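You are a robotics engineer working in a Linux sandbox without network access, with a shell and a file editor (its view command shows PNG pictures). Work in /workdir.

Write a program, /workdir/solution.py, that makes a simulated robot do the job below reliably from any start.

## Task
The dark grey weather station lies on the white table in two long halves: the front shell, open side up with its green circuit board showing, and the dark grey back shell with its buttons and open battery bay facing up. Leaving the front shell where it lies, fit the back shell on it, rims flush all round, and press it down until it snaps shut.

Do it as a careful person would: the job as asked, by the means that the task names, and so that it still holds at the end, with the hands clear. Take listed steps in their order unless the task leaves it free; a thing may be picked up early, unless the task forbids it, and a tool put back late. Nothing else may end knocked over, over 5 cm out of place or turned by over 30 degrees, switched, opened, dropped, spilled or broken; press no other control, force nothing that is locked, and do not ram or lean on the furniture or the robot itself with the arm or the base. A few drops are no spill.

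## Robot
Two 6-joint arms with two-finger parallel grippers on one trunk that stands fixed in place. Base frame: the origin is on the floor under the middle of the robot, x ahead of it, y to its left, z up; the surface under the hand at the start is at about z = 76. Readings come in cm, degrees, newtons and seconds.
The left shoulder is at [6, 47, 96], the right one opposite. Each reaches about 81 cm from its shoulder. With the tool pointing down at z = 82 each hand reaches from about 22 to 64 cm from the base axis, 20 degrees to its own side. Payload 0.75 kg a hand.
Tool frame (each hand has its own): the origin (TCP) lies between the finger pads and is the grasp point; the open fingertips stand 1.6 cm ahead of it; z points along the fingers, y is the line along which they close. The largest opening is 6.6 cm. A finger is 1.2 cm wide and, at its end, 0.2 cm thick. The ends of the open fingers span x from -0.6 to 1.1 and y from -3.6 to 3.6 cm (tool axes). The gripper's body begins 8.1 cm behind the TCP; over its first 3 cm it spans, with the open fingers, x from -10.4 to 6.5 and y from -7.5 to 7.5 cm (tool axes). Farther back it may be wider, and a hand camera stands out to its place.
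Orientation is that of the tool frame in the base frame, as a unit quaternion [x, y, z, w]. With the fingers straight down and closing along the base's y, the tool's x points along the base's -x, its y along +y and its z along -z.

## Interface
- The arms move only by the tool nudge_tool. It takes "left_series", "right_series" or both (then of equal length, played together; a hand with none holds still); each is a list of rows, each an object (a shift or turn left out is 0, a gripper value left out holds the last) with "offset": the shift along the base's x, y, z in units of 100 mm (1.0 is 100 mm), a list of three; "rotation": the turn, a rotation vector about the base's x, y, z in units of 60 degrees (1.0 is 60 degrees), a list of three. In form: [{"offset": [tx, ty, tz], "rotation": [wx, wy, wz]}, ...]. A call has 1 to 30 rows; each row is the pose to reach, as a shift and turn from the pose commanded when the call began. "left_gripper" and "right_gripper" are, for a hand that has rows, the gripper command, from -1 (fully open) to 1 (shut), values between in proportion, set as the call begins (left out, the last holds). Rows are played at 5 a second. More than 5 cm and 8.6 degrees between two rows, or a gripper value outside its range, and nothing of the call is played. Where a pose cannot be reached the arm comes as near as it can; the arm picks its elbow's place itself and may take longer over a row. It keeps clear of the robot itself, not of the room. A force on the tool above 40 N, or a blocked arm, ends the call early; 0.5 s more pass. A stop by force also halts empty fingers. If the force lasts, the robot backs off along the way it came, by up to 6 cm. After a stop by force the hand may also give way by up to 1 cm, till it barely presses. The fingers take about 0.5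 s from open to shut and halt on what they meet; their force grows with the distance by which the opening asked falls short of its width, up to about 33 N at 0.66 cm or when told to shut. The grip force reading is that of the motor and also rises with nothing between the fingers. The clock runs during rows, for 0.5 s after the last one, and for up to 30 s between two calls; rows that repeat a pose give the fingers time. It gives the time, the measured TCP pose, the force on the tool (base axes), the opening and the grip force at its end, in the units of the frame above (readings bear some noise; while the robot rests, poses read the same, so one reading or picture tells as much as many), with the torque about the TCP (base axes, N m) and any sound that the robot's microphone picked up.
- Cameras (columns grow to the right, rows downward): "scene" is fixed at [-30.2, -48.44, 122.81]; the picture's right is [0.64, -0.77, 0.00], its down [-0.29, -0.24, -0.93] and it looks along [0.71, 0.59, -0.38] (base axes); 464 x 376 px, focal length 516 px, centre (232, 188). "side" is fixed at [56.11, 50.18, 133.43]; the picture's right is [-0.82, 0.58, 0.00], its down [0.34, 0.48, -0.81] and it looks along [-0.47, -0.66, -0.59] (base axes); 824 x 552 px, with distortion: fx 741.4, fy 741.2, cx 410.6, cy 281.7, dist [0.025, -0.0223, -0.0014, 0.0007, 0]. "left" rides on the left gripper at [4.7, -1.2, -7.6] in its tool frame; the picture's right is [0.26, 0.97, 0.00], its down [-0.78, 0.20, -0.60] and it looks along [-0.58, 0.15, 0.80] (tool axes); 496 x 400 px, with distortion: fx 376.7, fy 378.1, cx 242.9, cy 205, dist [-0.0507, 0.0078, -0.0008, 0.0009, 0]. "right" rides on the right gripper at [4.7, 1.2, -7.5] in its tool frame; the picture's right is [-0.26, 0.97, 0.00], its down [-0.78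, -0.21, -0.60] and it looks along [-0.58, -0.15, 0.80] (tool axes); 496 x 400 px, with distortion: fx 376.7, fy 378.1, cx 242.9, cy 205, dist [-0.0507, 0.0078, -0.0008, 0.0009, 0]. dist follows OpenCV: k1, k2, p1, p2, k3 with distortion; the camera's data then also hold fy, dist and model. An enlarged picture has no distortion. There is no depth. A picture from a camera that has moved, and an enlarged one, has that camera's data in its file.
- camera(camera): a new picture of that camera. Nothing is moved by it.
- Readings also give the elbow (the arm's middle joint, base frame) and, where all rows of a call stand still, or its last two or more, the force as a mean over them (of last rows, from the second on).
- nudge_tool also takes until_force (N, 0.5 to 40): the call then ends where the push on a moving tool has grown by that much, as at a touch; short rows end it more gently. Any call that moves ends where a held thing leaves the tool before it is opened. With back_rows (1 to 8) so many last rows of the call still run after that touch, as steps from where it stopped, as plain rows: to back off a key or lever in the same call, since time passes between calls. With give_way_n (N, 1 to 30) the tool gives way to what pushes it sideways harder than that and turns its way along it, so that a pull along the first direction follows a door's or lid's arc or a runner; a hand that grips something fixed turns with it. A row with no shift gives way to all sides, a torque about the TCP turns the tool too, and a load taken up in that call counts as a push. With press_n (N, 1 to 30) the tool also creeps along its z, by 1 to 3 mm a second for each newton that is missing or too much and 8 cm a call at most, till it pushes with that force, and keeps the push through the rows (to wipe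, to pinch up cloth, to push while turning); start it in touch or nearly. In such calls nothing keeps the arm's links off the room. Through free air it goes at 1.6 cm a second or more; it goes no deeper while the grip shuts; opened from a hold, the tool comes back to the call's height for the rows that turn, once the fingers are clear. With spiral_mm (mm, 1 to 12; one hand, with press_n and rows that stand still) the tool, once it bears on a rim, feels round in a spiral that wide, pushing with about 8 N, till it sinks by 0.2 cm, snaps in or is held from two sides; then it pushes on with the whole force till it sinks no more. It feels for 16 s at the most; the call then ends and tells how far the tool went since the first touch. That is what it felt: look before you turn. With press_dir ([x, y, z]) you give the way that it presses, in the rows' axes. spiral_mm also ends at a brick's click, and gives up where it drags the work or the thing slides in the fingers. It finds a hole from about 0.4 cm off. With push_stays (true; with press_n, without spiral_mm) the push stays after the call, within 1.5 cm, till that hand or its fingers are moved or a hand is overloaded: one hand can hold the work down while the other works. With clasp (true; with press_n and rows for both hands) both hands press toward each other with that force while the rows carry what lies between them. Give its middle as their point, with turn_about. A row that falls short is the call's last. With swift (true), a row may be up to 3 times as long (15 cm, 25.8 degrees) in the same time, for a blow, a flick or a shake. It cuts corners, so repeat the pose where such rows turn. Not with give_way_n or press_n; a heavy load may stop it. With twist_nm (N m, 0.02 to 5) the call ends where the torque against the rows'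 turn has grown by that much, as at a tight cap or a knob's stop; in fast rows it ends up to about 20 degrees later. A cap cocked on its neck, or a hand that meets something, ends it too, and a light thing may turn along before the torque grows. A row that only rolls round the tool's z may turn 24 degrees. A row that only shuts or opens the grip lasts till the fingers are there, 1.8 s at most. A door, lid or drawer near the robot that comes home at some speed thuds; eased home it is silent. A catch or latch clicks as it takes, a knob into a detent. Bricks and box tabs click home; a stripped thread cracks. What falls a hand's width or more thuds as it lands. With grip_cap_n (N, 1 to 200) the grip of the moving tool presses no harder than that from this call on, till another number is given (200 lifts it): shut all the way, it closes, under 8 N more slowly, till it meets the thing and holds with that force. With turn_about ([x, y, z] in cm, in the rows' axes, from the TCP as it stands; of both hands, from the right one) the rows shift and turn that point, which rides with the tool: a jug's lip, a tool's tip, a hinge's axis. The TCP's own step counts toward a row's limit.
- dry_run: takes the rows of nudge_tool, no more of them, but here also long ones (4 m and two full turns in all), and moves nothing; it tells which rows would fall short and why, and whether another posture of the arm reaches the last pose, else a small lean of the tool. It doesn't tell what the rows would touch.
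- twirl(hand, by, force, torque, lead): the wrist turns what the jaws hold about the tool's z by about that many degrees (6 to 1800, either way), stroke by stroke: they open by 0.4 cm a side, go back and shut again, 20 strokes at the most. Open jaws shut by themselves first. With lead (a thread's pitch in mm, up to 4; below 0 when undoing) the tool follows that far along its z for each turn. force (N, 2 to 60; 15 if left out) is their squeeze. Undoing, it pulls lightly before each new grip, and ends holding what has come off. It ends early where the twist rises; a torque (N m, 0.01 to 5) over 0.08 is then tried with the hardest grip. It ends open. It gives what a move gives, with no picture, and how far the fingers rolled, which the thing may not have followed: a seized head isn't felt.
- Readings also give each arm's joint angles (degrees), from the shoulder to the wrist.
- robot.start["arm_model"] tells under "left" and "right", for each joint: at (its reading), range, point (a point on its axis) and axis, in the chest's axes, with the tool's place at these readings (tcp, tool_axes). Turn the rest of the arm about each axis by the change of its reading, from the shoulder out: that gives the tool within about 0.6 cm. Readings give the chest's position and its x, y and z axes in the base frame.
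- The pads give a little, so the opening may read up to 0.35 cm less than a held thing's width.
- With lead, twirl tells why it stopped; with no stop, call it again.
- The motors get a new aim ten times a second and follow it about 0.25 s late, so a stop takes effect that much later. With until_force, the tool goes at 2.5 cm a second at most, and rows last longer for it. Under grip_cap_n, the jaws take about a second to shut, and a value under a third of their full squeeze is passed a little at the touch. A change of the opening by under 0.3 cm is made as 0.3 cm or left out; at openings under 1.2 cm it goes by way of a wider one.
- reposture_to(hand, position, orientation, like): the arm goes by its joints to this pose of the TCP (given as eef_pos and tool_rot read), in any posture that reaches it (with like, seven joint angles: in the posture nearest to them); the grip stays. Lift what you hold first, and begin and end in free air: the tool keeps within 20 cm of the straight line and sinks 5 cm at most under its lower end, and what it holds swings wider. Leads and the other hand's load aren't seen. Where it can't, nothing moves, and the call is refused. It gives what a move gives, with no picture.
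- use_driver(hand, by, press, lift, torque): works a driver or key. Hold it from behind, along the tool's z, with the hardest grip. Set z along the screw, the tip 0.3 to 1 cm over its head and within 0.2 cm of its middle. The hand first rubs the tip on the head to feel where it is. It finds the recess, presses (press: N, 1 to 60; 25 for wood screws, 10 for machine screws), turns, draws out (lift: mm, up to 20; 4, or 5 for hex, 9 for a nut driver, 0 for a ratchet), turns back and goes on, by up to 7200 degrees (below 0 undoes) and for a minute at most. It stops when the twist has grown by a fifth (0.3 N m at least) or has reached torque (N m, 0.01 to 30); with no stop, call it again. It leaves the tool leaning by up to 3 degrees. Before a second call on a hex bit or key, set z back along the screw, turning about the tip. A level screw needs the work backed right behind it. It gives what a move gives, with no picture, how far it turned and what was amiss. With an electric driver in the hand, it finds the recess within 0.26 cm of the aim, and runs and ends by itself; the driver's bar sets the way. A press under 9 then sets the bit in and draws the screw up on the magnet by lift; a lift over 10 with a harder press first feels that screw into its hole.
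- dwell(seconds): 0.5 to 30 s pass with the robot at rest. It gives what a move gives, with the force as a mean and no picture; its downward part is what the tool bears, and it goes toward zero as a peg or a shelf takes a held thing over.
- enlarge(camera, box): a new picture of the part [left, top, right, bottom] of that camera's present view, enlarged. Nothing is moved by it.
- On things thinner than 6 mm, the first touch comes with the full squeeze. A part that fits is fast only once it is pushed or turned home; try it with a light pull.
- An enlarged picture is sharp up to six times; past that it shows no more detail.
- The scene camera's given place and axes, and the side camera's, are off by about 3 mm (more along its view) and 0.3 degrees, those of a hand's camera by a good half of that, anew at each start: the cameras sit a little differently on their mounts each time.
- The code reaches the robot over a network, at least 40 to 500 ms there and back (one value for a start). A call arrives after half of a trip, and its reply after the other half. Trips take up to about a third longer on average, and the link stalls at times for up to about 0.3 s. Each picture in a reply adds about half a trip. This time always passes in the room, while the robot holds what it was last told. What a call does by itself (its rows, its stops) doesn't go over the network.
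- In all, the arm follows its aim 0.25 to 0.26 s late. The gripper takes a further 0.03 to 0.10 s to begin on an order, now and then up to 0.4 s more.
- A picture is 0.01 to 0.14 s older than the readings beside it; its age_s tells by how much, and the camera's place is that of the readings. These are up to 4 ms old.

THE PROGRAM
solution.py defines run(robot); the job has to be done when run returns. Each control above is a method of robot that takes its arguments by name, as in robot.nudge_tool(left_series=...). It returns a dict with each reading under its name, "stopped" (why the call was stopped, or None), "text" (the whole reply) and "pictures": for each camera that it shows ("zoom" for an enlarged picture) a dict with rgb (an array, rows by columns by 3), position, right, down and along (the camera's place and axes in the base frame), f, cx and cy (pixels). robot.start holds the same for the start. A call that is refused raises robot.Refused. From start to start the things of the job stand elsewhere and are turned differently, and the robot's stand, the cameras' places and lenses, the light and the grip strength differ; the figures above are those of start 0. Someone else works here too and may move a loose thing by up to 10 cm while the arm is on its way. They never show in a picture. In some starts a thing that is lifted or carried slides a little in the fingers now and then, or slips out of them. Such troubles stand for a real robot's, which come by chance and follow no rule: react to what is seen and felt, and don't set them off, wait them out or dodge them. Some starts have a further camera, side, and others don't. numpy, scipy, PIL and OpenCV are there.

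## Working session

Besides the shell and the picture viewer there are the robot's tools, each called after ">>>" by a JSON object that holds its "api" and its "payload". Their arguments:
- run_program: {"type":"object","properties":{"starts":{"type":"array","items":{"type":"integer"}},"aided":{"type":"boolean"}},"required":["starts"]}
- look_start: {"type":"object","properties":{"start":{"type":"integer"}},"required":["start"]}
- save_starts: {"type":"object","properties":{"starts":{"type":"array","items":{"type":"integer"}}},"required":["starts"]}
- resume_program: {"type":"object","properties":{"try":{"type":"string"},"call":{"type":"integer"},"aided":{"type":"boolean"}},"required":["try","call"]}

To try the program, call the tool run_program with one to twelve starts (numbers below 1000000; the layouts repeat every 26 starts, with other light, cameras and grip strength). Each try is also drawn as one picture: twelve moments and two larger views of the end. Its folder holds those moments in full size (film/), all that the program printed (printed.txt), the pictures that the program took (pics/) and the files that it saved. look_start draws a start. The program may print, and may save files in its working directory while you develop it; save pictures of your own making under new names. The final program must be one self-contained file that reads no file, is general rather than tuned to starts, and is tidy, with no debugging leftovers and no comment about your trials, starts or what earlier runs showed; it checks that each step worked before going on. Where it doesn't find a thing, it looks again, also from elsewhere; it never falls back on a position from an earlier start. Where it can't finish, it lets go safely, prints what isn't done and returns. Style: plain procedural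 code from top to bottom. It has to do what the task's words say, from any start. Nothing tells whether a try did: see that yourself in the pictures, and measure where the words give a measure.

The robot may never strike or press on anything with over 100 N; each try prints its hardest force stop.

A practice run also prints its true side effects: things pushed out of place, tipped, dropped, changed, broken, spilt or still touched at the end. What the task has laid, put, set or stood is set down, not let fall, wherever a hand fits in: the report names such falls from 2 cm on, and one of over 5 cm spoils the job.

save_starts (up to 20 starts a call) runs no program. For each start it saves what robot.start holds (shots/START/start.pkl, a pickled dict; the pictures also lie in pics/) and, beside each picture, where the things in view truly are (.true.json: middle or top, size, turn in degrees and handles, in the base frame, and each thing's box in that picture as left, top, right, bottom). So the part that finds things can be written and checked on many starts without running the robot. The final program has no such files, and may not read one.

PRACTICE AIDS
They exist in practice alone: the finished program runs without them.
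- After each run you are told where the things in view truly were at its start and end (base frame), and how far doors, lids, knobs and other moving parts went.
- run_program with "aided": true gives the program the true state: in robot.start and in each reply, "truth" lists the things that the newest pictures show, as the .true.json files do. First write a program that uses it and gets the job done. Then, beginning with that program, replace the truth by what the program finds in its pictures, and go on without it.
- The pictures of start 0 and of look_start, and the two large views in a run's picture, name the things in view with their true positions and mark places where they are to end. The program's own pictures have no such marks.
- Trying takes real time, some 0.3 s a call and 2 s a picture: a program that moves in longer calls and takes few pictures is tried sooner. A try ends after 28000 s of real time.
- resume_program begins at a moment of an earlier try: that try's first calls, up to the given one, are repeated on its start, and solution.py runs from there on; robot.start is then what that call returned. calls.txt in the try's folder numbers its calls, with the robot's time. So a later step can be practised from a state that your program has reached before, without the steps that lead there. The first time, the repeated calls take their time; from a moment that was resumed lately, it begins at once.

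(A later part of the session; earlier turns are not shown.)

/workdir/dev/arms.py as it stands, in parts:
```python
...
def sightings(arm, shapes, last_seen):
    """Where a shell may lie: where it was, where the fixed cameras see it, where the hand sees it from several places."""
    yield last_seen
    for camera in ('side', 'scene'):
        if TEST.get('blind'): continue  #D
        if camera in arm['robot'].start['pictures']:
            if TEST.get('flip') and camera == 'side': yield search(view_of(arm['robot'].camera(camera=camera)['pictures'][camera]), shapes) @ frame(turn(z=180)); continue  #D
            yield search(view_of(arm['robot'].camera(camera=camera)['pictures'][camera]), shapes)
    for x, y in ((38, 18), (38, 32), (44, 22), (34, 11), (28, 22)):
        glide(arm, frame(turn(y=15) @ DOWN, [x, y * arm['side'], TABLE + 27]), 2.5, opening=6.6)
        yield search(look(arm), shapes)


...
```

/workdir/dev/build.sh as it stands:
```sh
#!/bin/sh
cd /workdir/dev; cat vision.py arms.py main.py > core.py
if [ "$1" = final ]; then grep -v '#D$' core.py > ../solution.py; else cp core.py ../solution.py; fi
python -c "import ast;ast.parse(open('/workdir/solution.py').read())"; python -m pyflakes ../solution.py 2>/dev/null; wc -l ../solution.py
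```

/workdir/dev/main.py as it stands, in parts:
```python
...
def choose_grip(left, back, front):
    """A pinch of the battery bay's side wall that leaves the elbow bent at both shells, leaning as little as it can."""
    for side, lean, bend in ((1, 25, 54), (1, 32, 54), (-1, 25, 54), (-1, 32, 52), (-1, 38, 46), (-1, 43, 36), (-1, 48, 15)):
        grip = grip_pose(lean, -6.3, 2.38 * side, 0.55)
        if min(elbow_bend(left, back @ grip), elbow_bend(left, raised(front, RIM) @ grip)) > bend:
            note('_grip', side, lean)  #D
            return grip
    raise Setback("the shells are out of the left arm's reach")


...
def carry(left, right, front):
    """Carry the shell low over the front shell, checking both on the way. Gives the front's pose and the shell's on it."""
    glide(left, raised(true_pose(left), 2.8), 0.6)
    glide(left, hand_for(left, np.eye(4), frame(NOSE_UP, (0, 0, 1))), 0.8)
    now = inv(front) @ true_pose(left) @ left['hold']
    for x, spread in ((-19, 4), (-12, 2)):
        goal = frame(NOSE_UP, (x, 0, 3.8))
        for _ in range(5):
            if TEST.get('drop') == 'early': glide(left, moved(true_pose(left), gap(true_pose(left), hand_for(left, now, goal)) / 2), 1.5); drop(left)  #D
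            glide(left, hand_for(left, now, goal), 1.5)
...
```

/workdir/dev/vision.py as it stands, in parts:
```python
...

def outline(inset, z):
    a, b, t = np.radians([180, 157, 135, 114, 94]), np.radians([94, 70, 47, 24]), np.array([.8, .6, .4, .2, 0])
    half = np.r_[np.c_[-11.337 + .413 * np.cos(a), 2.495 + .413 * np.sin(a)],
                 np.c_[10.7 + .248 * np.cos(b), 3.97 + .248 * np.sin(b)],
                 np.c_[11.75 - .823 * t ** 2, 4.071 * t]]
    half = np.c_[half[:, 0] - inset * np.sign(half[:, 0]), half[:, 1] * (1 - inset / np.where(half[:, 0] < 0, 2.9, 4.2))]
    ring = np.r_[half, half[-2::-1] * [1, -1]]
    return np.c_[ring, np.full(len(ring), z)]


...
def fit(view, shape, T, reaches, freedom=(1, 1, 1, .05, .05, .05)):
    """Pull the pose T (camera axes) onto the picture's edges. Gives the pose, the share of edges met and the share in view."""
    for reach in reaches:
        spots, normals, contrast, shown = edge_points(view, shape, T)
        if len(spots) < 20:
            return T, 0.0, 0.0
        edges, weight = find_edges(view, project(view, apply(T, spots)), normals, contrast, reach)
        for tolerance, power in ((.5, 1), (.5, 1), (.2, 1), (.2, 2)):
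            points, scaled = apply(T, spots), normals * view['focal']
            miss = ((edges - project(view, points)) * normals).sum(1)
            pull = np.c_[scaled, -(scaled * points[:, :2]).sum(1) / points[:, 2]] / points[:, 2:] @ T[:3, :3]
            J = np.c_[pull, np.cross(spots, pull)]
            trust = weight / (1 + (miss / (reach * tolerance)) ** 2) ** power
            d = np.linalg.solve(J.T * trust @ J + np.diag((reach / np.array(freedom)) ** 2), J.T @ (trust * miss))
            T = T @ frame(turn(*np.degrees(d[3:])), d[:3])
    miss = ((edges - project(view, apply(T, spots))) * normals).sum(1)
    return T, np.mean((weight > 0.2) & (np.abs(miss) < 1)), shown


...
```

```bash
cd /workdir/dev; python - <<'EOF'
def sub(fn,pairs):
    s=open(fn).read()
    for a,b in pairs:
        assert s.count(a)==1,(fn,a,s.count(a))
        s=s.replace(a,b)
    open(fn,'w').write(s)
sub('vision.py',[
("    half = np.c_[half[:, 0] - inset * np.sign(half[:, 0]), half[:, 1] * (1 - inset / np.where(half[:, 0] < 0, 2.9, 4.2))]\n",
 "    x, y = half.T\n    half = np.c_[x - inset * np.sign(x), y * (1 - inset / np.where(x < 0, 2.9, 4.2))]\n"),
('"""Pull the pose T (camera axes) onto the picture\'s edges. Gives the pose, the share of edges met and the share in view."""',
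 '"""Pull the pose T (camera axes) onto the picture\'s edges. Gives it with the shares of edges met and in view."""'),
("def outline(inset, z):\n",'def outline(inset, z):\n    """The shells\' outline at height z, drawn in by inset."""\n'),
])
sub('arms.py',[
('"""Where a shell may lie: where it was, where the fixed cameras see it, where the hand sees it from several places."""',
 '"""Where a shell may lie: where it just was, where the fixed cameras see it, where the roving hand sees it."""'),
])
sub('main.py',[
("    for side, lean, bend in ((1, 25, 54), (1, 32, 54), (-1, 25, 54), (-1, 32, 52), (-1, 38, 46), (-1, 43, 36), (-1, 48, 15)):\n",
 "    for side, lean, bend in ((1, 25, 54), (1, 32, 54), (-1, 25, 54), (-1, 32, 52),\n                             (-1, 38, 46), (-1, 43, 36), (-1, 48, 15)):\n"),
('"""Carry the shell low over the front shell, checking both on the way. Gives the front\'s pose and the shell\'s on it."""',
 '"""Carry the shell low over the front shell, watching both. Gives the front\'s pose and the shell\'s on it."""'),
])
EOF
./build.sh final; awk 'length>120{print FILENAME": "FNR": "length}' ../solution.py; cp ../solution.py solution_final1.py; sed -n '1,30p;505,720p' ../solution.py
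python - <<'EOF'
import ast,builtins
src=open('/workdir/solution.py').read(); t=ast.parse(src)
top={n.name for n in t.body if isinstance(n,(ast.FunctionDef,ast.ClassDef))}|{x.id for n in t.body if isinstance(n,ast.Assign) for x in n.targets}
used={n.id for n in ast.walk(t) if isinstance(n,ast.Name) and isinstance(n.ctx,ast.Load)}
print('unused top',top-used)
for f in t.body:
    if isinstance(f,ast.FunctionDef):
        st={n.id for n in ast.walk(f) if isinstance(n,ast.Name) and isinstance(n.ctx,ast.Store)}|{a.arg for a in f.args.args}|{h.name for h in ast.walk(f) if isinstance(h,ast.ExceptHandler)}|{a.arg for l in ast.walk(f) if isinstance(l,ast.Lambda) for a in l.args.args}
        if f.args.vararg: st.add(f.args.vararg.arg)
        if f.args.kwarg: st.add(f.args.kwarg.arg)
        ld={n.id for n in ast.walk(f) if isinstance(n,ast.Name) and isinstance(n.ctx,ast.Load)}
        u=st-ld-{'_'}; m=ld-st-top-set(dir(builtins))-{'np','cv2','Rotation'}
        if u or m: print(f.name,'unused',u,'undefined',m)
EOF
```

```text
716 ../solution.py
"""Fit the weather station's back shell on its front shell and press it shut.

The left hand pinches the back shell by the wall of its battery bay and carries it over. The right hand's camera
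lines the two rims up, then the right hand presses. Poses are 4 x 4 matrices, in cm and degrees. A shell's axes
begin under its middle, with x toward its wide end and z up.
"""
import cv2
import numpy as np
from scipy.spatial.transform import Rotation

TABLE = 76.0
RIM = 1.19                                             # height of the front shell's rim
SEAT = 1.30                                            # height at which the back shell lies on it before the press
TOP = 1.91                                             # height of the back shell
DOWN = np.diag([-1.0, 1.0, -1.0])                      # tool axes with the fingers straight down
JOINTS = [0, 1, 3, 4, 5, 6]                            # the six joints that move, among the seven readings
SLACK = np.array([0.2, 1.2, 0.35, 0.2, 0.4, 0.3])      # first guess of each joint's play from friction
DETOUR = np.array([0.9, -3.4, -1.5, 1.3, 1.5, 1.3])    # joint offsets from which a fine approach begins
inv = np.linalg.inv


class Setback(Exception):
    """A step did not work."""


# ---------------------------------------------------------------- geometry

def turn(x=0.0, y=0.0, z=0.0):
    return Rotation.from_rotvec([x, y, z], degrees=True).as_matrix()

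            break
    if (miss > 2 * np.array(tolerance)).any():
        raise Setback('the hand does not come to its place')
    return T


# ---------------------------------------------------------------- the job

WATCH = frame(turn(z=180) @ DOWN, [15.7, 0, 20])       # the right hand's viewpoint, in the front shell's axes
PINCH = np.array([-6.5, 0, 0.8])                       # the point about which the held shell can swing
NOSE_UP = turn(y=-9)                                   # keeps the held shell's wide end off the table
ENDS = np.array([[-11.7, 0, 0], [11.7, 0, 0]])         # a shell's two ends


def choose_grip(left, back, front):
    """A pinch of the battery bay's side wall that leaves the elbow bent at both shells, leaning as little as it can."""
    for side, lean, bend in ((1, 25, 54), (1, 32, 54), (-1, 25, 54), (-1, 32, 52),
                             (-1, 38, 46), (-1, 43, 36), (-1, 48, 15)):
        grip = grip_pose(lean, -6.3, 2.38 * side, 0.55)
        if min(elbow_bend(left, back @ grip), elbow_bend(left, raised(front, RIM) @ grip)) > bend:
            return grip
    raise Setback("the shells are out of the left arm's reach")


def take_hold(left, back, front):
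    """Pinch the back shell by the wall of its battery bay. Gives the pose in which it lies."""
    shapes = [BACK, STACK, MARKINGS]
    back = face(left, shapes, 'back', back, grip_pose(20, -14, 0, 0, 11))
    grip = choose_grip(left, back, front)
    back = approach(left, shapes, back, raised(grip, 4.5))
    back = approach(left, shapes, back, raised(grip, 2.2), (.4, .25, .5), opening=3.4)
    back = approach(left, shapes, back, grip, (.35, .3, .2), spread=0)
    set_fingers(left, 0)
    if not 1.5 < left['width'] < 1.9:
        raise Setback('the fingers have missed the wall of the battery bay')
    left['hold'] = inv(true_pose(left)) @ back
    return back


def droop(angle):
    """The held shell's move when its wide end sinks by this angle between the fingers."""
    return frame(turn(y=angle), PINCH - turn(y=angle) @ PINCH)


def see_held(left, right, front, expected, spread):
    """The held shell's pose in the front shell's axes as the right hand sees it, and that picture."""
    view = look(right)
    mark(view, 'hidden', fingers(left['width']), front @ expected @ inv(left['hold']), 4)
    mark(view, 'dark', FRONT[:1], front, 3)
    guesses = [T @ droop(angle) for angle in (0, 6, 12) for T in around(front @ expected, spread)]
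    seen, score, _ = locate(view, [BACK], guesses)
    if score < 0.65:
        seen = search(view, [BACK], guesses[0][2, 3])
    if seen is None:
        raise Setback('the held shell cannot be made out')
    sunk = gap(np.eye(4), inv(true_pose(left) @ left['hold']) @ seen)[4]
    if abs(sunk) > 3:
        left['hold'] = left['hold'] @ droop(sunk)
    if -left['hold'][2, 2] < np.cos(np.radians(55)):
        raise Setback('the back shell hangs too steeply in the fingers')
    return inv(front) @ seen, view


def hand_for(left, now, goal):
    """The left hand's pose that takes the held shell from now to goal, both in the front shell's axes."""
    return true_pose(left) @ left['hold'] @ inv(now) @ goal @ inv(left['hold'])


def carry(left, right, front):
    """Carry the shell low over the front shell, watching both. Gives the front's pose and the shell's on it."""
    glide(left, raised(true_pose(left), 2.8), 0.6)
    glide(left, hand_for(left, np.eye(4), frame(NOSE_UP, (0, 0, 1))), 0.8)
    now = inv(front) @ true_pose(left) @ left['hold']
    for x, spread in ((-19, 4), (-12, 2)):
        goal = frame(NOSE_UP, (x, 0, 3.8))
        for _ in range(5):
            glide(left, hand_for(left, now, goal), 1.5)
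            now, view = see_held(left, right, front, goal, spread)
            held = front @ now
            view['dark'][:] = 0
            mark(view, 'hidden', BACK[:1], held, 6)
            seen, score, _ = locate(view, [FRONT], around(front, 2))
            if score < 0.7 or np.linalg.norm(gap(front, seen)[:3]) > 3.5:
                raise Setback('the front shell is no longer where it was')
            front, now = seen, inv(seen) @ held
            miss = gap(goal, now)
            if np.linalg.norm(miss[:2]) < spread and miss[2] > -1 and miss[4] < 4:
                break
        else:
            raise Setback('the back shell cannot be brought up to the front shell')
    goal = frame(turn(y=-3), (0, 0, RIM + 2))
    glide(left, hand_for(left, now, goal), 1.0)
    return front, see_held(left, right, front, goal, 2)[0]


def lay_on(left, right, front, now):
    """Line the shell up over the front shell by repeating one slow approach, and lower it till it nearly bears."""
    lags, likely_lag = [], left['lag'][(DETOUR < 0).astype(int), range(6)]
    for count in range(20):
        goal = frame(turn(y=-0.2), (0.14, 0, SEAT + (1.4 if count == 0 else 0.85)))
        aim = solve(left, as_read(left, hand_for(left, now, goal))) + (np.mean(lags[-4:], 0) if lags else likely_lag)
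        ease_in(left, aim)
        lags.append(aim - solve(left, left['read']))
        now = see_held(left, right, front, goal, 1)[0]
        miss = np.abs(apply(now, ENDS) - apply(goal, ENDS))
        if count > 0 and (miss < np.array([.045, .04, .2]) + 0.005 * count).all():
            break
    else:
        raise Setback('the shells cannot be lined up')
    down = raised(now, SEAT + 0.55 - now[2, 3])
    way = solve(left, as_read(left, hand_for(left, now, down))) - solve(left, left['read'])
    play(left, [forward(left, aim + share * way)[0] for share in [*np.linspace(.1, 1, 10), 1]])


def withdraw(left):
    """Open the fingers, rise and go aside."""
    left['hold'] = None
    if left['width'] < 3:
        set_fingers(left, 3.4)
    T = true_pose(left)
    if T[2, 3] < TABLE + 7:
        glide(left, raised(T, TABLE + 8.5 - T[2, 3]), 0.8)
    glide(left, frame(T[:3, :3], [T[0, 3], max(T[1, 3], 30), TABLE + 18]), 1.6, opening=6.6)


def check_laid(right, front):
    """Make sure that the back shell has come to lie on the front shell's rim. Gives its pose."""
    view = look(right)
    mark(view, 'dark', FRONT[:1], front, 3)
    seat = raised(front, SEAT)
    back, score, _ = locate(view, [BACK], around(seat, 1))
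    if score < 0.6 or np.abs(apply(inv(seat) @ back, ENDS) - ENDS).max() > 0.35:
        raise Setback("the back shell does not lie flush on the front shell")
    return back


def press(right, back):
    """Press on the middle of the back shell, clear of its buttons, a little harder each time until it snaps."""
    touch = upright(back) @ frame(turn(z=180) @ DOWN, [0.4, 0, TOP + 1.56])
    glide(right, raised(touch, 3), 2.0, opening=0)
    glide(right, raised(touch, 0.3), 0.8)
    outward = touch[:2, 3] - right['points'][0, :2]
    way = np.r_[-0.2 * outward / np.linalg.norm(outward), -1]
    for newtons in (12, 18, 23, 27):
        play(right, [right['aim']] * 15, press_n=newtons, press_dir=(way / np.linalg.norm(way)).tolist())
        if 'snap' in right['sounds']:
            break
    glide(right, frame(p=-9 * way) @ true_pose(right), 1.0)
    if 'snap' not in right['sounds']:
        raise Setback('the shells have not snapped under the press')


def set_down(left, spot):
    """Level the shell, if it is still held, and put it back on its spot on the table."""
    if left['width'] < 1:
        return
    held = true_pose(left) @ left['hold']
    if np.linalg.norm(gap(held, spot)[:2]) > 3:
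        for T in (upright(held), spot):
            glide(left, frame(T[:3, :3] @ NOSE_UP, [*T[:2, 3], TABLE + 4]) @ inv(left['hold']), 1.2)
    glide(left, raised(spot, -0.2) @ inv(left['hold']), 0.5)


def stand_back(right, front):
    """Lift the right hand off the shells and take it back to its viewpoint."""
    if true_pose(right)[2, 3] < TABLE + 10:
        glide(right, raised(true_pose(right), 6), 1.0)
    if front is not None:
        glide(right, front @ WATCH, 2.5, opening=6.6)


def insist(step, arm, *arguments):
    """Do a step that makes things safe, going on after a stop, as a stretched arm's friction can pass for a push."""
    for _ in range(4):
        try:
            step(arm, *arguments)
            return True
        except (Setback, arm['robot'].Refused) as trouble:
            print('Setback:', trouble)
    return False


def run(robot):
    left, right = new_arm(robot, 'left'), new_arm(robot, 'right')
    front = back = spot = None
    front_bare = True
    for _ in range(10):
        try:
            if front_bare:
                front = face(right, [FRONT], 'front', front, WATCH)
            back = take_hold(left, back, front)
            if front_bare:
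                spot, front_bare = back, False
            front, now = carry(left, right, front)
            lay_on(left, right, front, now)
            back = raised(front, SEAT)
            hands_clear = insist(withdraw, left)
            if hands_clear:
                press(right, check_laid(right, front))
        except (Setback, robot.Refused) as trouble:
            print('Setback:', trouble)
            if left['hold'] is not None:
                front_bare = insist(set_down, left, spot) and left['width'] > 1
                back = true_pose(left) @ left['hold']
                back[2, 3] = TABLE + 0.5
            hands_clear = insist(withdraw, left) and insist(stand_back, right, front)
        if 'snap' in left['sounds'] + right['sounds']:
            print('The back shell has snapped shut on the front shell.')
            return
        if not hands_clear:
            break
    print('Not done: the back shell has not snapped shut on the front shell.')
unused top {'run'}
elbow_bend unused {None} undefined set()
```

>>> {"api": "run_program", "payload": {"starts": [2600,2601,2602,2603,2604,2605,2606,2607,2608,2609,2610,2611]}}

```text
start 2600: the program ran to its end; ended at 200 s after 89 calls; force stops 0; side effects: none; picture: runs/038_start2600/film.png
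truly, at the start (base frame, cm): grey station front shell middle [33.2, -14.9, 76.7], turned -92.0 degrees; grey station channel button middle [36.8, 10.5, 77.7], slid to -0.0 (shut 0.0, open 0.1); grey station back shell middle [35.0, 15.0, 77.0], turned -90.0 degrees; grey station unit button middle [35.6, 10.5, 77.8], slid to -0.0 (shut 0.0, open 0.1); grey station hour button middle [34.4, 10.5, 77.8], slid to -0.0 (shut 0.0, open 0.1); grey station alarm button middle [33.2, 10.5, 77.8], slid to -0.0 (shut 0.0, open 0.1); grey station second battery slot spring middle [34.3, 19.4, 77.0], slid to -0.0 (shut 0.0, open 0.2); grey station first battery slot spring middle [35.8, 24.3, 77.0], slid to -0.0 (shut 0.0, open 0.2); cross-head screwdriver middle [53.0, 14.5, 76.9], turned -70.0 degrees; grey station talk button middle [32.8, -26.7, 76.8], slid to -0.0 (shut 0.0, open 0.1); plastic pry tool middle [48.8, 0.9, 76.3], turned -94.0 degrees; circuit brush middle [48.8, -35.3, 76.9], turned 86.0 degrees; sensor channel switch middle [62.4, 27.4, 78.9], slid to 0.0 (shut 0.0, open 1.6); sensor send button middle [65.2, 24.1, 78.7], slid to -0.0 (shut 0.0, open 0.1); outdoor sensor middle [63.5, 28.5, 77.3], turned -82.0 degrees; sensor cover middle [63.0, 32.1, 78.6], turned -82.0 degrees
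truly, at the end (base frame, cm): grey station front shell middle [34.1, -13.6, 76.7], turned -92.0 degrees; grey station back shell middle [34.1, -13.6, 78.2], turned -92.0 degrees; grey station hour button middle [33.4, -18.1, 78.9], slid to -0.0 (shut 0.0, open 0.1); grey station unit button middle [34.6, -18.1, 78.9], slid to -0.0 (shut 0.0, open 0.1); grey station second battery slot spring middle [33.5, -9.1, 78.1], slid to -0.0 (shut 0.0, open 0.2); grey station alarm button middle [32.2, -18.0, 78.9], slid to -0.0 (shut 0.0, open 0.1); grey station channel button middle [35.8, -18.1, 78.9], slid to -0.0 (shut 0.0, open 0.1); grey station first battery slot spring middle [35.2, -4.3, 78.1], slid to -0.0 (shut 0.0, open 0.2); grey station talk button middle [33.7, -25.4, 76.7], slid to -0.0 (shut 0.0, open 0.1); plastic pry tool middle [48.8, 0.9, 76.3], turned -94.0 degrees; tester button middle [50.4, 43.4, 78.4], slid to -0.0 (shut 0.0, open 0.1); cross-head screwdriver middle [53.0, 14.5, 76.9], turned -70.0 degrees; circuit brush middle [48.8, -35.3, 76.9], turned 86.0 degrees; battery tester middle [52.0, 46.5, 77.1], turned -96.0 degrees; sensor cover middle [63.0, 32.1, 78.6], turned -82.0 degrees; battery tester slot spring middle [52.6, 52.0, 77.9], slid to -0.0 (shut 0.0, open 0.2)
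truly, parts that move: grey station channel button slides from 0 (shut) to 1 (open) mm: -0 at the start, -0 to -0 on the way, -0 at the end; grey station unit button slides from 0 (shut) to 1 (open) mm: -0 at the start, -0 to -0 on the way, -0 at the end; grey station hour button slides from 0 (shut) to 1 (open) mm: -0 at the start, -0 to -0 on the way, -0 at the end; grey station alarm button slides from 0 (shut) to 1 (open) mm: -0 at the start, -0 to -0 on the way, -0 at the end; grey station second battery slot spring slides from 0 (shut) to 2 (open) mm: -0 at the start, -0 to -0 on the way, -0 at the end; grey station first battery slot spring slides from 0 (shut) to 2 (open) mm: -0 at the start, -0 to -0 on the way, -0 at the end; grey station talk button slides from 0 (shut) to 1 (open) mm: -0 at the start, -0 to -0 on the way, -0 at the end; sensor channel switch slides from 0 (shut) to 16 (open) mm: 0 at the start, 0 to 0 on the way, 0 at the end
Setback: the shells have not snapped under the press
The back shell has snapped shut on the front shell.

start 2601: the program ran to its end; ended at 118 s after 49 calls; force stops 0; side effects: none; picture: runs/038_start2601/film.png
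truly, at the start (base frame, cm): grey station front shell middle [40.4, -14.0, 76.7], turned -99.0 degrees; grey station alarm button middle [38.2, 15.5, 77.8], slid to -0.0 (shut 0.0, open 0.1); grey station hour button middle [39.4, 15.5, 77.8], slid to -0.0 (shut 0.0, open 0.1); grey station unit button middle [40.6, 15.5, 77.8], slid to -0.0 (shut 0.0, open 0.1); grey station channel button middle [41.8, 15.5, 77.7], slid to -0.0 (shut 0.0, open 0.1); grey station back shell middle [40.0, 20.0, 77.0], turned -90.0 degrees; grey station talk button middle [38.6, -25.7, 76.8], slid to -0.0 (shut 0.0, open 0.1); grey station second battery slot spring middle [39.3, 24.4, 77.0], slid to -0.0 (shut 0.0, open 0.2); grey station first battery slot spring middle [40.8, 29.3, 77.0], slid to -0.0 (shut 0.0, open 0.2); circuit brush middle [53.8, -30.3, 76.9], turned 86.0 degrees; cross-head screwdriver middle [58.0, 19.5, 76.9], turned -70.0 degrees; plastic pry tool middle [53.8, 5.9, 76.3], turned -94.0 degrees; stand cord middle [61.6, -35.8, 76.5]; sensor channel switch middle [67.4, 32.4, 78.9], slid to 0.0 (shut 0.0, open 1.6); sensor send button middle [70.2, 29.1, 78.7], slid to -0.0 (shut 0.0, open 0.1); outdoor sensor middle [68.5, 33.5, 77.3], turned -82.0 degrees
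truly, at the end (base frame, cm): grey station front shell middle [40.5, -13.8, 76.7], turned -99.0 degrees; grey station back shell middle [40.5, -13.8, 78.2], turned -99.0 degrees; grey station second battery slot spring middle [40.5, -9.3, 78.1], slid to -0.0 (shut 0.0, open 0.2); grey station unit button middle [40.4, -18.3, 78.9], slid to -0.0 (shut 0.0, open 0.1); grey station channel button middle [41.6, -18.5, 78.9], slid to -0.0 (shut 0.0, open 0.1); grey station hour button middle [39.2, -18.1, 78.9], slid to -0.0 (shut 0.0, open 0.1); grey station alarm button middle [38.1, -18.0, 78.9], slid to -0.0 (shut 0.0, open 0.1); circuit brush middle [53.8, -30.3, 76.9], turned 86.0 degrees; plastic pry tool middle [53.8, 5.9, 76.3], turned -94.0 degrees; cross-head screwdriver middle [58.0, 19.5, 76.9], turned -70.0 degrees; stand cord middle [61.6, -35.8, 76.5]; grey station battery cover middle [77.6, -20.9, 76.2], turned -154.0 degrees
truly, parts that move: grey station alarm button slides from 0 (shut) to 1 (open) mm: -0 at the start, -0 to -0 on the way, -0 at the end; grey station hour button slides from 0 (shut) to 1 (open) mm: -0 at the start, -0 to -0 on the way, -0 at the end; grey station unit button slides from 0 (shut) to 1 (open) mm: -0 at the start, -0 to -0 on the way, -0 at the end; grey station channel button slides from 0 (shut) to 1 (open) mm: -0 at the start, -0 to -0 on the way, -0 at the end; grey station talk button slides from 0 (shut) to 1 (open) mm: -0 at the start, -0 to -0 on the way, -0 at the end; grey station second battery slot spring slides from 0 (shut) to 2 (open) mm: -0 at the start, -0 to -0 on the way, -0 at the end; grey station first battery slot spring slides from 0 (shut) to 2 (open) mm: -0 at the start, -0 to -0 on the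 way, -0 at the end; sensor channel switch slides from 0 (shut) to 16 (open) mm: 0 at the start, 0 to 0 on the way, 0 at the end
The back shell has snapped shut on the front shell.

start 2602: the program ran to its end; ended at 82 s after 36 calls; force stops 0; side effects: none; picture: runs/038_start2602/film.png
truly, at the start (base frame, cm): grey station front shell middle [35.7, -19.2, 76.7], turned -89.0 degrees; grey station alarm button middle [33.2, 10.5, 77.8], slid to -0.0 (shut 0.0, open 0.1); grey station hour button middle [34.4, 10.5, 77.8], slid to -0.0 (shut 0.0, open 0.1); grey station unit button middle [35.6, 10.5, 77.8], slid to -0.0 (shut 0.0, open 0.1); grey station channel button middle [36.8, 10.5, 77.7], slid to -0.0 (shut 0.0, open 0.1); grey station back shell middle [35.0, 15.0, 77.0], turned -90.0 degrees; grey station second battery slot spring middle [34.3, 19.4, 77.0], slid to -0.0 (shut 0.0, open 0.2); grey station first battery slot spring middle [35.8, 24.4, 77.0], slid to -0.0 (shut 0.0, open 0.2); grey station talk button middle [36.0, -31.0, 76.8], slid to -0.0 (shut 0.0, open 0.1); circuit brush middle [48.8, -35.2, 76.9], turned 86.0 degrees; plastic pry tool middle [48.8, 0.9, 76.3], turned -94.0 degrees; cross-head screwdriver middle [53.0, 14.5, 76.9], turned -70.0 degrees; stand cord middle [56.6, -40.7, 76.5]; screw tray middle [67.0, -38.5, 76.8], turned -95.0 degrees; sensor channel switch middle [62.4, 27.4, 78.9], slid to 0.0 (shut 0.0, open 1.6); grey station battery cover middle [72.6, -25.9, 76.2], turned -154.0 degrees
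truly, at the end (base frame, cm): grey station front shell middle [35.7, -19.2, 76.7], turned -89.0 degrees; grey station back shell middle [35.7, -19.2, 78.2], turned -89.0 degrees; grey station unit button middle [36.4, -23.7, 78.9], slid to -0.0 (shut 0.0, open 0.1); grey station channel button middle [37.6, -23.7, 78.9], slid to -0.0 (shut 0.0, open 0.1); grey station hour button middle [35.2, -23.7, 78.9], slid to -0.0 (shut 0.0, open 0.1); grey station alarm button middle [34.0, -23.7, 78.9], slid to -0.0 (shut 0.0, open 0.1); grey station second battery slot spring middle [34.8, -14.8, 78.1], slid to -0.0 (shut 0.0, open 0.2); grey station first battery slot spring middle [36.2, -9.8, 78.1], slid to -0.0 (shut 0.0, open 0.2); grey station talk button middle [36.0, -31.1, 76.7], slid to -0.0 (shut 0.0, open 0.1); circuit brush middle [48.8, -35.2, 76.9], turned 86.0 degrees; plastic pry tool middle [48.8, 0.9, 76.3], turned -94.0 degrees; tester button middle [50.4, 43.5, 78.4], slid to -0.0 (shut 0.0, open 0.1); cross-head screwdriver middle [53.0, 14.5, 76.9], turned -70.0 degrees; battery tester middle [52.0, 46.5, 77.1], turned -96.0 degrees; stand cord middle [56.6, -40.7, 76.5]; battery tester slot spring middle [52.6, 52.0, 77.9], slid to -0.0 (shut 0.0, open 0.2)
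truly, parts that move: grey station alarm button slides from 0 (shut) to 1 (open) mm: -0 at the start, -0 to -0 on the way, -0 at the end; grey station hour button slides from 0 (shut) to 1 (open) mm: -0 at the start, -0 to -0 on the way, -0 at the end; grey station unit button slides from 0 (shut) to 1 (open) mm: -0 at the start, -0 to -0 on the way, -0 at the end; grey station channel button slides from 0 (shut) to 1 (open) mm: -0 at the start, -0 to -0 on the way, -0 at the end; grey station second battery slot spring slides from 0 (shut) to 2 (open) mm: -0 at the start, -0 to -0 on the way, -0 at the end; grey station first battery slot spring slides from 0 (shut) to 2 (open) mm: -0 at the start, -0 to -0 on the way, -0 at the end; grey station talk button slides from 0 (shut) to 1 (open) mm: -0 at the start, -0 to -0 on the way, -0 at the end; sensor channel switch slides from 0 (shut) to 16 (open) mm: 0 at the start, 0 to 0 on the way, 0 at the end
The back shell has snapped shut on the front shell.

start 2603: the program ran to its end; ended at 89 s after 37 calls; force stops 0; side effects: none; picture: runs/038_start2603/film.png
truly, at the start (base frame, cm): grey station front shell middle [36.7, -15.4, 76.7], turned -91.0 degrees; grey station channel button middle [36.8, 10.5, 77.7], slid to -0.0 (shut 0.0, open 0.1); grey station unit button middle [35.6, 10.5, 77.8], slid to -0.0 (shut 0.0, open 0.1); grey station hour button middle [34.4, 10.5, 77.8], slid to -0.0 (shut 0.0, open 0.1); grey station back shell middle [35.0, 15.0, 77.0], turned -90.0 degrees; grey station alarm button middle [33.2, 10.5, 77.8], slid to -0.0 (shut 0.0, open 0.1); grey station second battery slot spring middle [34.3, 19.4, 77.0], slid to -0.0 (shut 0.0, open 0.2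); grey station first battery slot spring middle [35.8, 24.3, 77.0], slid to -0.0 (shut 0.0, open 0.2); cross-head screwdriver middle [53.0, 14.5, 76.9], turned -70.0 degrees; grey station talk button middle [36.5, -27.3, 76.8], slid to -0.0 (shut 0.0, open 0.1); plastic pry tool middle [48.8, 0.9, 76.3], turned -94.0 degrees; circuit brush middle [48.8, -35.3, 76.9], turned 86.0 degrees; sensor channel switch middle [62.4, 27.4, 78.9], slid to 0.0 (shut 0.0, open 1.6); sensor send button middle [65.2, 24.1, 78.7], slid to -0.0 (shut 0.0, open 0.1); outdoor sensor middle [63.5, 28.5, 77.3], turned -82.0 degrees; sensor cover middle [63.0, 32.1, 78.6], turned -82.0 degrees
truly, at the end (base frame, cm): grey station front shell middle [36.8, -15.3, 76.7], turned -91.0 degrees; grey station back shell middle [36.8, -15.3, 78.2], turned -91.0 degrees; grey station unit button middle [37.3, -19.8, 78.9], slid to -0.0 (shut 0.0, open 0.1); grey station channel button middle [38.5, -19.8, 78.9], slid to -0.0 (shut 0.0, open 0.1); grey station hour button middle [36.1, -19.8, 78.9], slid to -0.0 (shut 0.0, open 0.1); grey station alarm button middle [34.9, -19.7, 78.9], slid to -0.0 (shut 0.0, open 0.1); grey station second battery slot spring middle [36.1, -10.8, 78.1], slid to -0.0 (shut 0.0, open 0.2); grey station first battery slot spring middle [37.7, -5.9, 78.1], slid to -0.0 (shut 0.0, open 0.2); grey station talk button middle [36.6, -27.1, 76.7], slid to -0.0 (shut 0.0, open 0.1); plastic pry tool middle [48.8, 0.9, 76.3], turned -94.0 degrees; cross-head screwdriver middle [53.0, 14.5, 76.9], turned -70.0 degrees; circuit brush middle [48.8, -35.3, 76.9], turned 86.0 degrees; battery tester middle [52.0, 46.5, 77.1], turned -96.0 degrees; stand cord middle [56.6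, -40.8, 76.5]; grey station battery cover middle [72.6, -25.9, 76.2], turned -154.0 degrees; screw tray middle [67.0, -38.5, 76.8], turned -95.0 degrees
truly, parts that move: grey station channel button slides from 0 (shut) to 1 (open) mm: -0 at the start, -0 to -0 on the way, -0 at the end; grey station unit button slides from 0 (shut) to 1 (open) mm: -0 at the start, -0 to -0 on the way, -0 at the end; grey station hour button slides from 0 (shut) to 1 (open) mm: -0 at the start, -0 to -0 on the way, -0 at the end; grey station alarm button slides from 0 (shut) to 1 (open) mm: -0 at the start, -0 to -0 on the way, -0 at the end; grey station second battery slot spring slides from 0 (shut) to 2 (open) mm: -0 at the start, -0 to -0 on the way, -0 at the end; grey station first battery slot spring slides from 0 (shut) to 2 (open) mm: -0 at the start, -0 to -0 on the way, -0 at the end; grey station talk button slides from 0 (shut) to 1 (open) mm: -0 at the start, -0 to -0 on the way, -0 at the end; sensor channel switch slides from 0 (shut) to 16 (open) mm: 0 at the start, 0 to 0 on the way, 0 at the end
The back shell has snapped shut on the front shell.

start 2604: the program ran to its end; ended at 95 s after 45 calls; force stops 0; side effects: none; picture: runs/038_start2604/film.png
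truly, at the start (base frame, cm): grey station front shell middle [33.5, -14.3, 76.7], turned -89.0 degrees; grey station talk button middle [33.6, -26.1, 76.8], slid to -0.0 (shut 0.0, open 0.1); grey station alarm button middle [33.2, 10.5, 77.8], slid to -0.0 (shut 0.0, open 0.1); grey station hour button middle [34.4, 10.5, 77.8], slid to -0.0 (shut 0.0, open 0.1); grey station back shell middle [35.0, 15.0, 77.0], turned -90.0 degrees; grey station unit button middle [35.6, 10.5, 77.8], slid to -0.0 (shut 0.0, open 0.1); grey station channel button middle [36.8, 10.5, 77.7], slid to -0.0 (shut 0.0, open 0.1); plastic pry tool middle [48.8, 0.9, 76.3], turned -94.0 degrees; grey station second battery slot spring middle [34.3, 19.4, 77.0], slid to -0.0 (shut 0.0, open 0.2); grey station first battery slot spring middle [35.8, 24.4, 77.0], slid to -0.0 (shut 0.0, open 0.2); circuit brush middle [48.8, -35.2, 76.9], turned 86.0 degrees; cross-head screwdriver middle [53.0, 14.5, 76.9], turned -70.0 degrees; stand cord middle [56.6, -40.7, 76.5]; grey station battery cover middle [72.6, -25.9, 76.2], turned -154.0 degrees; weather station stand middle [67.8, 7.5, 78.9], turned -134.0 degrees; screw tray middle [67.0, -38.5, 76.8], turned -95.0 degrees
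truly, at the end (base frame, cm): grey station front shell middle [33.6, -14.1, 76.7], turned -89.0 degrees; grey station back shell middle [33.6, -14.1, 78.2], turned -89.0 degrees; grey station unit button middle [34.2, -18.6, 78.9], slid to -0.0 (shut 0.0, open 0.1); grey station channel button middle [35.4, -18.6, 78.9], slid to -0.0 (shut 0.0, open 0.1); grey station hour button middle [33.0, -18.6, 78.9], slid to -0.0 (shut 0.0, open 0.1); grey station second battery slot spring middle [32.8, -9.7, 78.1], slid to -0.0 (shut 0.0, open 0.2); grey station alarm button middle [31.8, -18.6, 78.9], slid to -0.0 (shut 0.0, open 0.1); grey station first battery slot spring middle [34.2, -4.8, 78.1], slid to -0.0 (shut 0.0, open 0.2); grey station talk button middle [33.7, -26.0, 76.7], slid to -0.0 (shut 0.0, open 0.1); plastic pry tool middle [48.8, 0.9, 76.3], turned -94.0 degrees; tester button middle [50.4, 43.5, 78.4], slid to -0.0 (shut 0.0, open 0.1); cross-head screwdriver middle [53.0, 14.5, 76.9], turned -70.0 degrees; circuit brush middle [48.8, -35.2, 76.9], turned 86.0 degrees; battery tester middle [52.0, 46.5, 77.1], turned -96.0 degrees; outdoor sensor middle [63.5, 28.5, 77.3], turned -82.0 degrees; stand cord middle [56.6, -40.7, 76.5]
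truly, parts that move: grey station talk button slides from 0 (shut) to 1 (open) mm: -0 at the start, -0 to -0 on the way, -0 at the end; grey station alarm button slides from 0 (shut) to 1 (open) mm: -0 at the start, -0 to -0 on the way, -0 at the end; grey station hour button slides from 0 (shut) to 1 (open) mm: -0 at the start, -0 to -0 on the way, -0 at the end; grey station unit button slides from 0 (shut) to 1 (open) mm: -0 at the start, -0 to -0 on the way, -0 at the end; grey station channel button slides from 0 (shut) to 1 (open) mm: -0 at the start, -0 to -0 on the way, -0 at the end; grey station second battery slot spring slides from 0 (shut) to 2 (open) mm: -0 at the start, -0 to -0 on the way, -0 at the end; grey station first battery slot spring slides from 0 (shut) to 2 (open) mm: -0 at the start, -0 to -0 on the way, -0 at the end; charger first slot spring slides from 0 (shut) to 2 (open) mm: -0 at the start, -0 to -0 on the way, -0 at the end
The back shell has snapped shut on the front shell.

start 2605: the program ran to its end; ended at 103 s after 42 calls; force stops 0; side effects: none; picture: runs/038_start2605/film.png
truly, at the start (base frame, cm): grey station front shell middle [34.6, -16.5, 76.7], turned -98.0 degrees; grey station alarm button middle [33.2, 10.5, 77.8], slid to -0.0 (shut 0.0, open 0.1); grey station hour button middle [34.4, 10.5, 77.8], slid to -0.0 (shut 0.0, open 0.1); grey station unit button middle [35.6, 10.5, 77.8], slid to -0.0 (shut 0.0, open 0.1); grey station channel button middle [36.8, 10.5, 77.7], slid to -0.0 (shut 0.0, open 0.1); grey station back shell middle [35.0, 15.0, 77.0], turned -90.0 degrees; grey station second battery slot spring middle [34.3, 19.4, 77.0], slid to -0.0 (shut 0.0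, open 0.2); plastic pry tool middle [48.8, 0.9, 76.3], turned -94.0 degrees; grey station first battery slot spring middle [35.8, 24.4, 77.0], slid to -0.0 (shut 0.0, open 0.2); circuit brush middle [48.8, -35.2, 76.9], turned 86.0 degrees; cross-head screwdriver middle [53.0, 14.5, 76.9], turned -70.0 degrees; stand cord middle [56.6, -40.7, 76.5]; sensor channel switch middle [62.4, 27.4, 78.9], slid to 0.0 (shut 0.0, open 1.6); weather station stand middle [67.8, 7.5, 78.9], turned -134.0 degrees; grey station battery cover middle [72.6, -25.9, 76.2], turned -154.0 degrees; sensor send button middle [65.2, 24.1, 78.7], slid to -0.0 (shut 0.0, open 0.1)
truly, at the end (base frame, cm): grey station front shell middle [34.6, -16.5, 76.7], turned -98.0 degrees; grey station back shell middle [34.6, -16.5, 78.2], turned -98.0 degrees; grey station second battery slot spring middle [34.5, -12.0, 78.1], slid to -0.0 (shut 0.0, open 0.2); grey station hour button middle [33.4, -20.9, 78.9], slid to -0.0 (shut 0.0, open 0.1); grey station unit button middle [34.6, -21.0, 78.9], slid to -0.0 (shut 0.0, open 0.1); grey station alarm button middle [32.2, -20.7, 78.9], slid to -0.0 (shut 0.0, open 0.1); grey station channel button middle [35.8, -21.2, 78.9], slid to -0.0 (shut 0.0, open 0.1); grey station first battery slot spring middle [36.6, -7.3, 78.1], slid to -0.0 (shut 0.0, open 0.2); plastic pry tool middle [48.8, 0.9, 76.3], turned -94.0 degrees; circuit brush middle [48.8, -35.2, 76.9], turned 86.0 degrees; cross-head screwdriver middle [53.0, 14.5, 76.9], turned -70.0 degrees; battery tester middle [52.0, 46.5, 77.1], turned -96.0 degrees; sensor channel switch middle [62.4, 27.4, 78.9], slid to 0.0 (shut 0.0, open 1.6); outdoor sensor middle [63.5, 28.5, 77.3], turned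 -82.0 degrees; stand cord middle [56.6, -40.7, 76.5]; sensor send button middle [65.2, 24.1, 78.7], slid to -0.0 (shut 0.0, open 0.1)
truly, parts that move: grey station alarm button slides from 0 (shut) to 1 (open) mm: -0 at the start, -0 to -0 on the way, -0 at the end; grey station hour button slides from 0 (shut) to 1 (open) mm: -0 at the start, -0 to -0 on the way, -0 at the end; grey station unit button slides from 0 (shut) to 1 (open) mm: -0 at the start, -0 to -0 on the way, -0 at the end; grey station channel button slides from 0 (shut) to 1 (open) mm: -0 at the start, -0 to -0 on the way, -0 at the end; grey station second battery slot spring slides from 0 (shut) to 2 (open) mm: -0 at the start, -0 to -0 on the way, -0 at the end; grey station first battery slot spring slides from 0 (shut) to 2 (open) mm: -0 at the start, -0 to -0 on the way, -0 at the end; sensor channel switch slides from 0 (shut) to 16 (open) mm: 0 at the start, 0 to 0 on the way, 0 at the end; sensor send button slides from 0 (shut) to 1 (open) mm: -0 at the start, -0 to -0 on the way, -0 at the end
The back shell has snapped shut on the front shell.

start 2606: the program ran to its end; ended at 91 s after 43 calls; force stops 0; side effects: none; picture: runs/038_start2606/film.png
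truly, at the start (base frame, cm): grey station front shell middle [36.6, -14.9, 76.7], turned -91.0 degrees; grey station alarm button middle [33.2, 10.5, 77.8], slid to -0.0 (shut 0.0, open 0.1); grey station hour button middle [34.4, 10.5, 77.8], slid to -0.0 (shut 0.0, open 0.1); grey station unit button middle [35.6, 10.5, 77.8], slid to -0.0 (shut 0.0, open 0.1); grey station channel button middle [36.8, 10.5, 77.7], slid to -0.0 (shut 0.0, open 0.1); grey station back shell middle [35.0, 15.0, 77.0], turned -90.0 degrees; grey station second battery slot spring middle [34.3, 19.4, 77.0], slid to -0.0 (shut 0.0, open 0.2); circuit brush middle [48.8, -35.3, 76.9], turned 86.0 degrees; grey station first battery slot spring middle [35.8, 24.3, 77.0], slid to -0.0 (shut 0.0, open 0.2); plastic pry tool middle [48.8, 0.9, 76.3], turned -94.0 degrees; cross-head screwdriver middle [53.0, 14.5, 76.9], turned -70.0 degrees; stand cord middle [56.6, -40.8, 76.5]; screw tray middle [67.0, -38.5, 76.8], turned -95.0 degrees; sensor channel switch middle [62.4, 27.4, 78.9], slid to 0.0 (shut 0.0, open 1.6); grey station battery cover middle [72.6, -25.9, 76.2], turned -154.0 degrees; sensor send button middle [65.2, 24.1, 78.7], slid to -0.0 (shut 0.0, open 0.1)
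truly, at the end (base frame, cm): grey station front shell middle [36.7, -14.7, 76.7], turned -91.0 degrees; grey station back shell middle [36.7, -14.7, 78.2], turned -90.0 degrees; grey station channel button middle [38.5, -19.2, 78.9], slid to -0.0 (shut 0.0, open 0.1); grey station unit button middle [37.3, -19.2, 78.9], slid to -0.0 (shut 0.0, open 0.1); grey station second battery slot spring middle [36.0, -10.2, 78.1], slid to -0.0 (shut 0.0, open 0.2); grey station hour button middle [36.1, -19.2, 78.9], slid to -0.0 (shut 0.0, open 0.1); grey station alarm button middle [34.9, -19.2, 78.9], slid to -0.0 (shut 0.0, open 0.1); plastic pry tool middle [48.8, 0.9, 76.3], turned -94.0 degrees; cross-head screwdriver middle [53.0, 14.5, 76.9], turned -70.0 degrees; circuit brush middle [48.8, -35.3, 76.9], turned 86.0 degrees; stand cord middle [56.6, -40.8, 76.5]; weather station stand middle [67.8, 7.4, 78.9], turned -134.0 degrees; grey station battery cover middle [72.6, -25.9, 76.2], turned -154.0 degrees; screw tray middle [67.0, -38.5, 76.8], turned -95.0 degrees
truly, parts that move: grey station alarm button slides from 0 (shut) to 1 (open) mm: -0 at the start, -0 to -0 on the way, -0 at the end; grey station hour button slides from 0 (shut) to 1 (open) mm: -0 at the start, -0 to -0 on the way, -0 at the end; grey station unit button slides from 0 (shut) to 1 (open) mm: -0 at the start, -0 to -0 on the way, -0 at the end; grey station channel button slides from 0 (shut) to 1 (open) mm: -0 at the start, -0 to -0 on the way, -0 at the end; grey station second battery slot spring slides from 0 (shut) to 2 (open) mm: -0 at the start, -0 to -0 on the way, -0 at the end; grey station first battery slot spring slides from 0 (shut) to 2 (open) mm: -0 at the start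, -0 to -0 on the way, -0 at the end; sensor channel switch slides from 0 (shut) to 16 (open) mm: 0 at the start, 0 to 0 on the way, 0 at the end; sensor send button slides from 0 (shut) to 1 (open) mm: -0 at the start, -0 to -0 on the way, -0 at the end
The back shell has snapped shut on the front shell.

start 2607: the program ran to its end; ended at 110 s after 50 calls; force stops 0; side effects: none; picture: runs/038_start2607/film.png
truly, at the start (base frame, cm): grey station front shell middle [36.7, -16.2, 76.7], turned -82.0 degrees; grey station alarm button middle [33.2, 10.5, 77.8], slid to -0.0 (shut 0.0, open 0.1); grey station hour button middle [34.4, 10.5, 77.8], slid to -0.0 (shut 0.0, open 0.1); grey station talk button middle [38.4, -27.9, 76.8], slid to -0.0 (shut 0.0, open 0.1); grey station unit button middle [35.6, 10.5, 77.8], slid to -0.0 (shut 0.0, open 0.1); grey station channel button middle [36.8, 10.5, 77.7], slid to -0.0 (shut 0.0, open 0.1); grey station back shell middle [35.0, 15.0, 77.0], turned -90.0 degrees; grey station second battery slot spring middle [34.3, 19.4, 77.0], slid to -0.0 (shut 0.0, open 0.2); grey station first battery slot spring middle [35.8, 24.3, 77.0], slid to -0.0 (shut 0.0, open 0.2); plastic pry tool middle [48.8, 0.9, 76.3], turned -94.0 degrees; circuit brush middle [48.8, -35.3, 76.9], turned 86.0 degrees; cross-head screwdriver middle [53.0, 14.5, 76.9], turned -70.0 degrees; stand cord middle [56.6, -40.8, 76.5]; sensor channel switch middle [62.4, 27.4, 78.9], slid to 0.0 (shut 0.0, open 1.6); sensor send button middle [65.2, 24.1, 78.7], slid to -0.0 (shut 0.0, open 0.1); grey station battery cover middle [72.6, -25.9, 76.2], turned -154.0 degrees
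truly, at the end (base frame, cm): grey station front shell middle [36.7, -16.2, 76.7], turned -82.0 degrees; grey station back shell middle [36.7, -16.2, 78.2], turned -82.0 degrees; grey station channel button middle [39.1, -20.4, 78.9], slid to -0.0 (shut 0.0, open 0.1); grey station unit button middle [37.9, -20.6, 78.9], slid to -0.0 (shut 0.0, open 0.1); grey station hour button middle [36.7, -20.7, 78.9], slid to -0.0 (shut 0.0, open 0.1); grey station second battery slot spring middle [35.3, -11.9, 78.1], slid to -0.0 (shut 0.0, open 0.2); grey station alarm button middle [35.5, -20.9, 78.9], slid to -0.0 (shut 0.0, open 0.1); grey station first battery slot spring middle [36.1, -6.8, 78.1], slid to -0.0 (shut 0.0, open 0.2); grey station talk button middle [38.3, -27.9, 76.7], slid to -0.0 (shut 0.0, open 0.1); plastic pry tool middle [48.8, 0.9, 76.3], turned -94.0 degrees; tester button middle [50.4, 43.4, 78.4], slid to -0.0 (shut 0.0, open 0.1); circuit brush middle [48.8, -35.3, 76.9], turned 86.0 degrees; cross-head screwdriver middle [53.0, 14.5, 76.9], turned -70.0 degrees; battery tester middle [52.0, 46.5, 77.1], turned -96.0 degrees; sensor channel switch middle [62.4, 27.4, 78.9], slid to 0.0 (shut 0.0, open 1.6); sensor cover middle [63.0, 32.1, 78.6], turned -82.0 degrees
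truly, parts that move: grey station alarm button slides from 0 (shut) to 1 (open) mm: -0 at the start, -0 to -0 on the way, -0 at the end; grey station hour button slides from 0 (shut) to 1 (open) mm: -0 at the start, -0 to -0 on the way, -0 at the end; grey station talk button slides from 0 (shut) to 1 (open) mm: -0 at the start, -0 to -0 on the way, -0 at the end; grey station unit button slides from 0 (shut) to 1 (open) mm: -0 at the start, -0 to -0 on the way, -0 at the end; grey station channel button slides from 0 (shut) to 1 (open) mm: -0 at the start, -0 to -0 on the way, -0 at the end; grey station second battery slot spring slides from 0 (shut) to 2 (open) mm: -0 at the start, -0 to -0 on the way, -0 at the end; grey station first battery slot spring slides from 0 (shut) to 2 (open) mm: -0 at the start, -0 to -0 on the way, -0 at the end; sensor channel switch slides from 0 (shut) to 16 (open) mm: 0 at the start, 0 to 0 on the way, 0 at the end
The back shell has snapped shut on the front shell.

start 2608: the program ran to its end; ended at 86 s after 35 calls; force stops 0; side effects: none; picture: runs/038_start2608/film.png
truly, at the start (base frame, cm): grey station front shell middle [33.8, -16.5, 76.7], turned -92.0 degrees; grey station alarm button middle [33.2, 10.5, 77.8], slid to -0.0 (shut 0.0, open 0.1); grey station hour button middle [34.4, 10.5, 77.8], slid to -0.0 (shut 0.0, open 0.1); grey station unit button middle [35.6, 10.5, 77.8], slid to -0.0 (shut 0.0, open 0.1); grey station channel button middle [36.8, 10.5, 77.7], slid to -0.0 (shut 0.0, open 0.1); grey station back shell middle [35.0, 15.0, 77.0], turned -90.0 degrees; grey station second battery slot spring middle [34.3, 19.4, 77.0], slid to -0.0 (shut 0.0, open 0.2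); grey station first battery slot spring middle [35.8, 24.3, 77.0], slid to -0.0 (shut 0.0, open 0.2); plastic pry tool middle [48.8, 0.9, 76.3], turned -94.0 degrees; cross-head screwdriver middle [53.0, 14.5, 76.9], turned -70.0 degrees; grey station talk button middle [33.4, -28.3, 76.8], slid to -0.0 (shut 0.0, open 0.1); circuit brush middle [48.8, -35.3, 76.9], turned 86.0 degrees; sensor channel switch middle [62.4, 27.4, 78.9], slid to 0.0 (shut 0.0, open 1.6); sensor send button middle [65.2, 24.1, 78.7], slid to -0.0 (shut 0.0, open 0.1); outdoor sensor middle [63.5, 28.5, 77.3], turned -82.0 degrees; weather station stand middle [67.8, 7.4, 78.9], turned -134.0 degrees
truly, at the end (base frame, cm): grey station front shell middle [34.2, -15.9, 76.7], turned -92.0 degrees; grey station back shell middle [34.2, -15.9, 78.2], turned -92.0 degrees; grey station second battery slot spring middle [33.6, -11.5, 78.1], slid to -0.0 (shut 0.0, open 0.2); grey station unit button middle [34.6, -20.4, 78.9], slid to -0.0 (shut 0.0, open 0.1); grey station channel button middle [35.8, -20.5, 78.9], slid to -0.0 (shut 0.0, open 0.1); grey station hour button middle [33.4, -20.4, 78.9], slid to -0.0 (shut 0.0, open 0.1); grey station alarm button middle [32.2, -20.4, 78.9], slid to -0.0 (shut 0.0, open 0.1); plastic pry tool middle [48.8, 0.9, 76.3], turned -94.0 degrees; circuit brush middle [48.8, -35.3, 76.9], turned 86.0 degrees; cross-head screwdriver middle [53.0, 14.5, 76.9], turned -70.0 degrees; stand cord middle [56.6, -40.8, 76.5]; weather station stand middle [67.8, 7.4, 78.9], turned -134.0 degrees; screw tray middle [67.0, -38.5, 76.8], turned -95.0 degrees
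truly, parts that move: grey station alarm button slides from 0 (shut) to 1 (open) mm: -0 at the start, -0 to -0 on the way, -0 at the end; grey station hour button slides from 0 (shut) to 1 (open) mm: -0 at the start, -0 to -0 on the way, -0 at the end; grey station unit button slides from 0 (shut) to 1 (open) mm: -0 at the start, -0 to -0 on the way, -0 at the end; grey station channel button slides from 0 (shut) to 1 (open) mm: -0 at the start, -0 to -0 on the way, -0 at the end; grey station second battery slot spring slides from 0 (shut) to 2 (open) mm: -0 at the start, -0 to -0 on the way, -0 at the end; grey station first battery slot spring slides from 0 (shut) to 2 (open) mm: -0 at the start, -0 to -0 on the way, -0 at the end; grey station talk button slides from 0 (shut) to 1 (open) mm: -0 at the start, -0 to -0 on the way, -0 at the end; sensor channel switch slides from 0 (shut) to 16 (open) mm: 0 at the start, 0 to 0 on the way, 0 at the end
The back shell has snapped shut on the front shell.

start 2609: the program ran to its end; ended at 98 s after 46 calls; force stops 0; side effects: none; picture: runs/038_start2609/film.png
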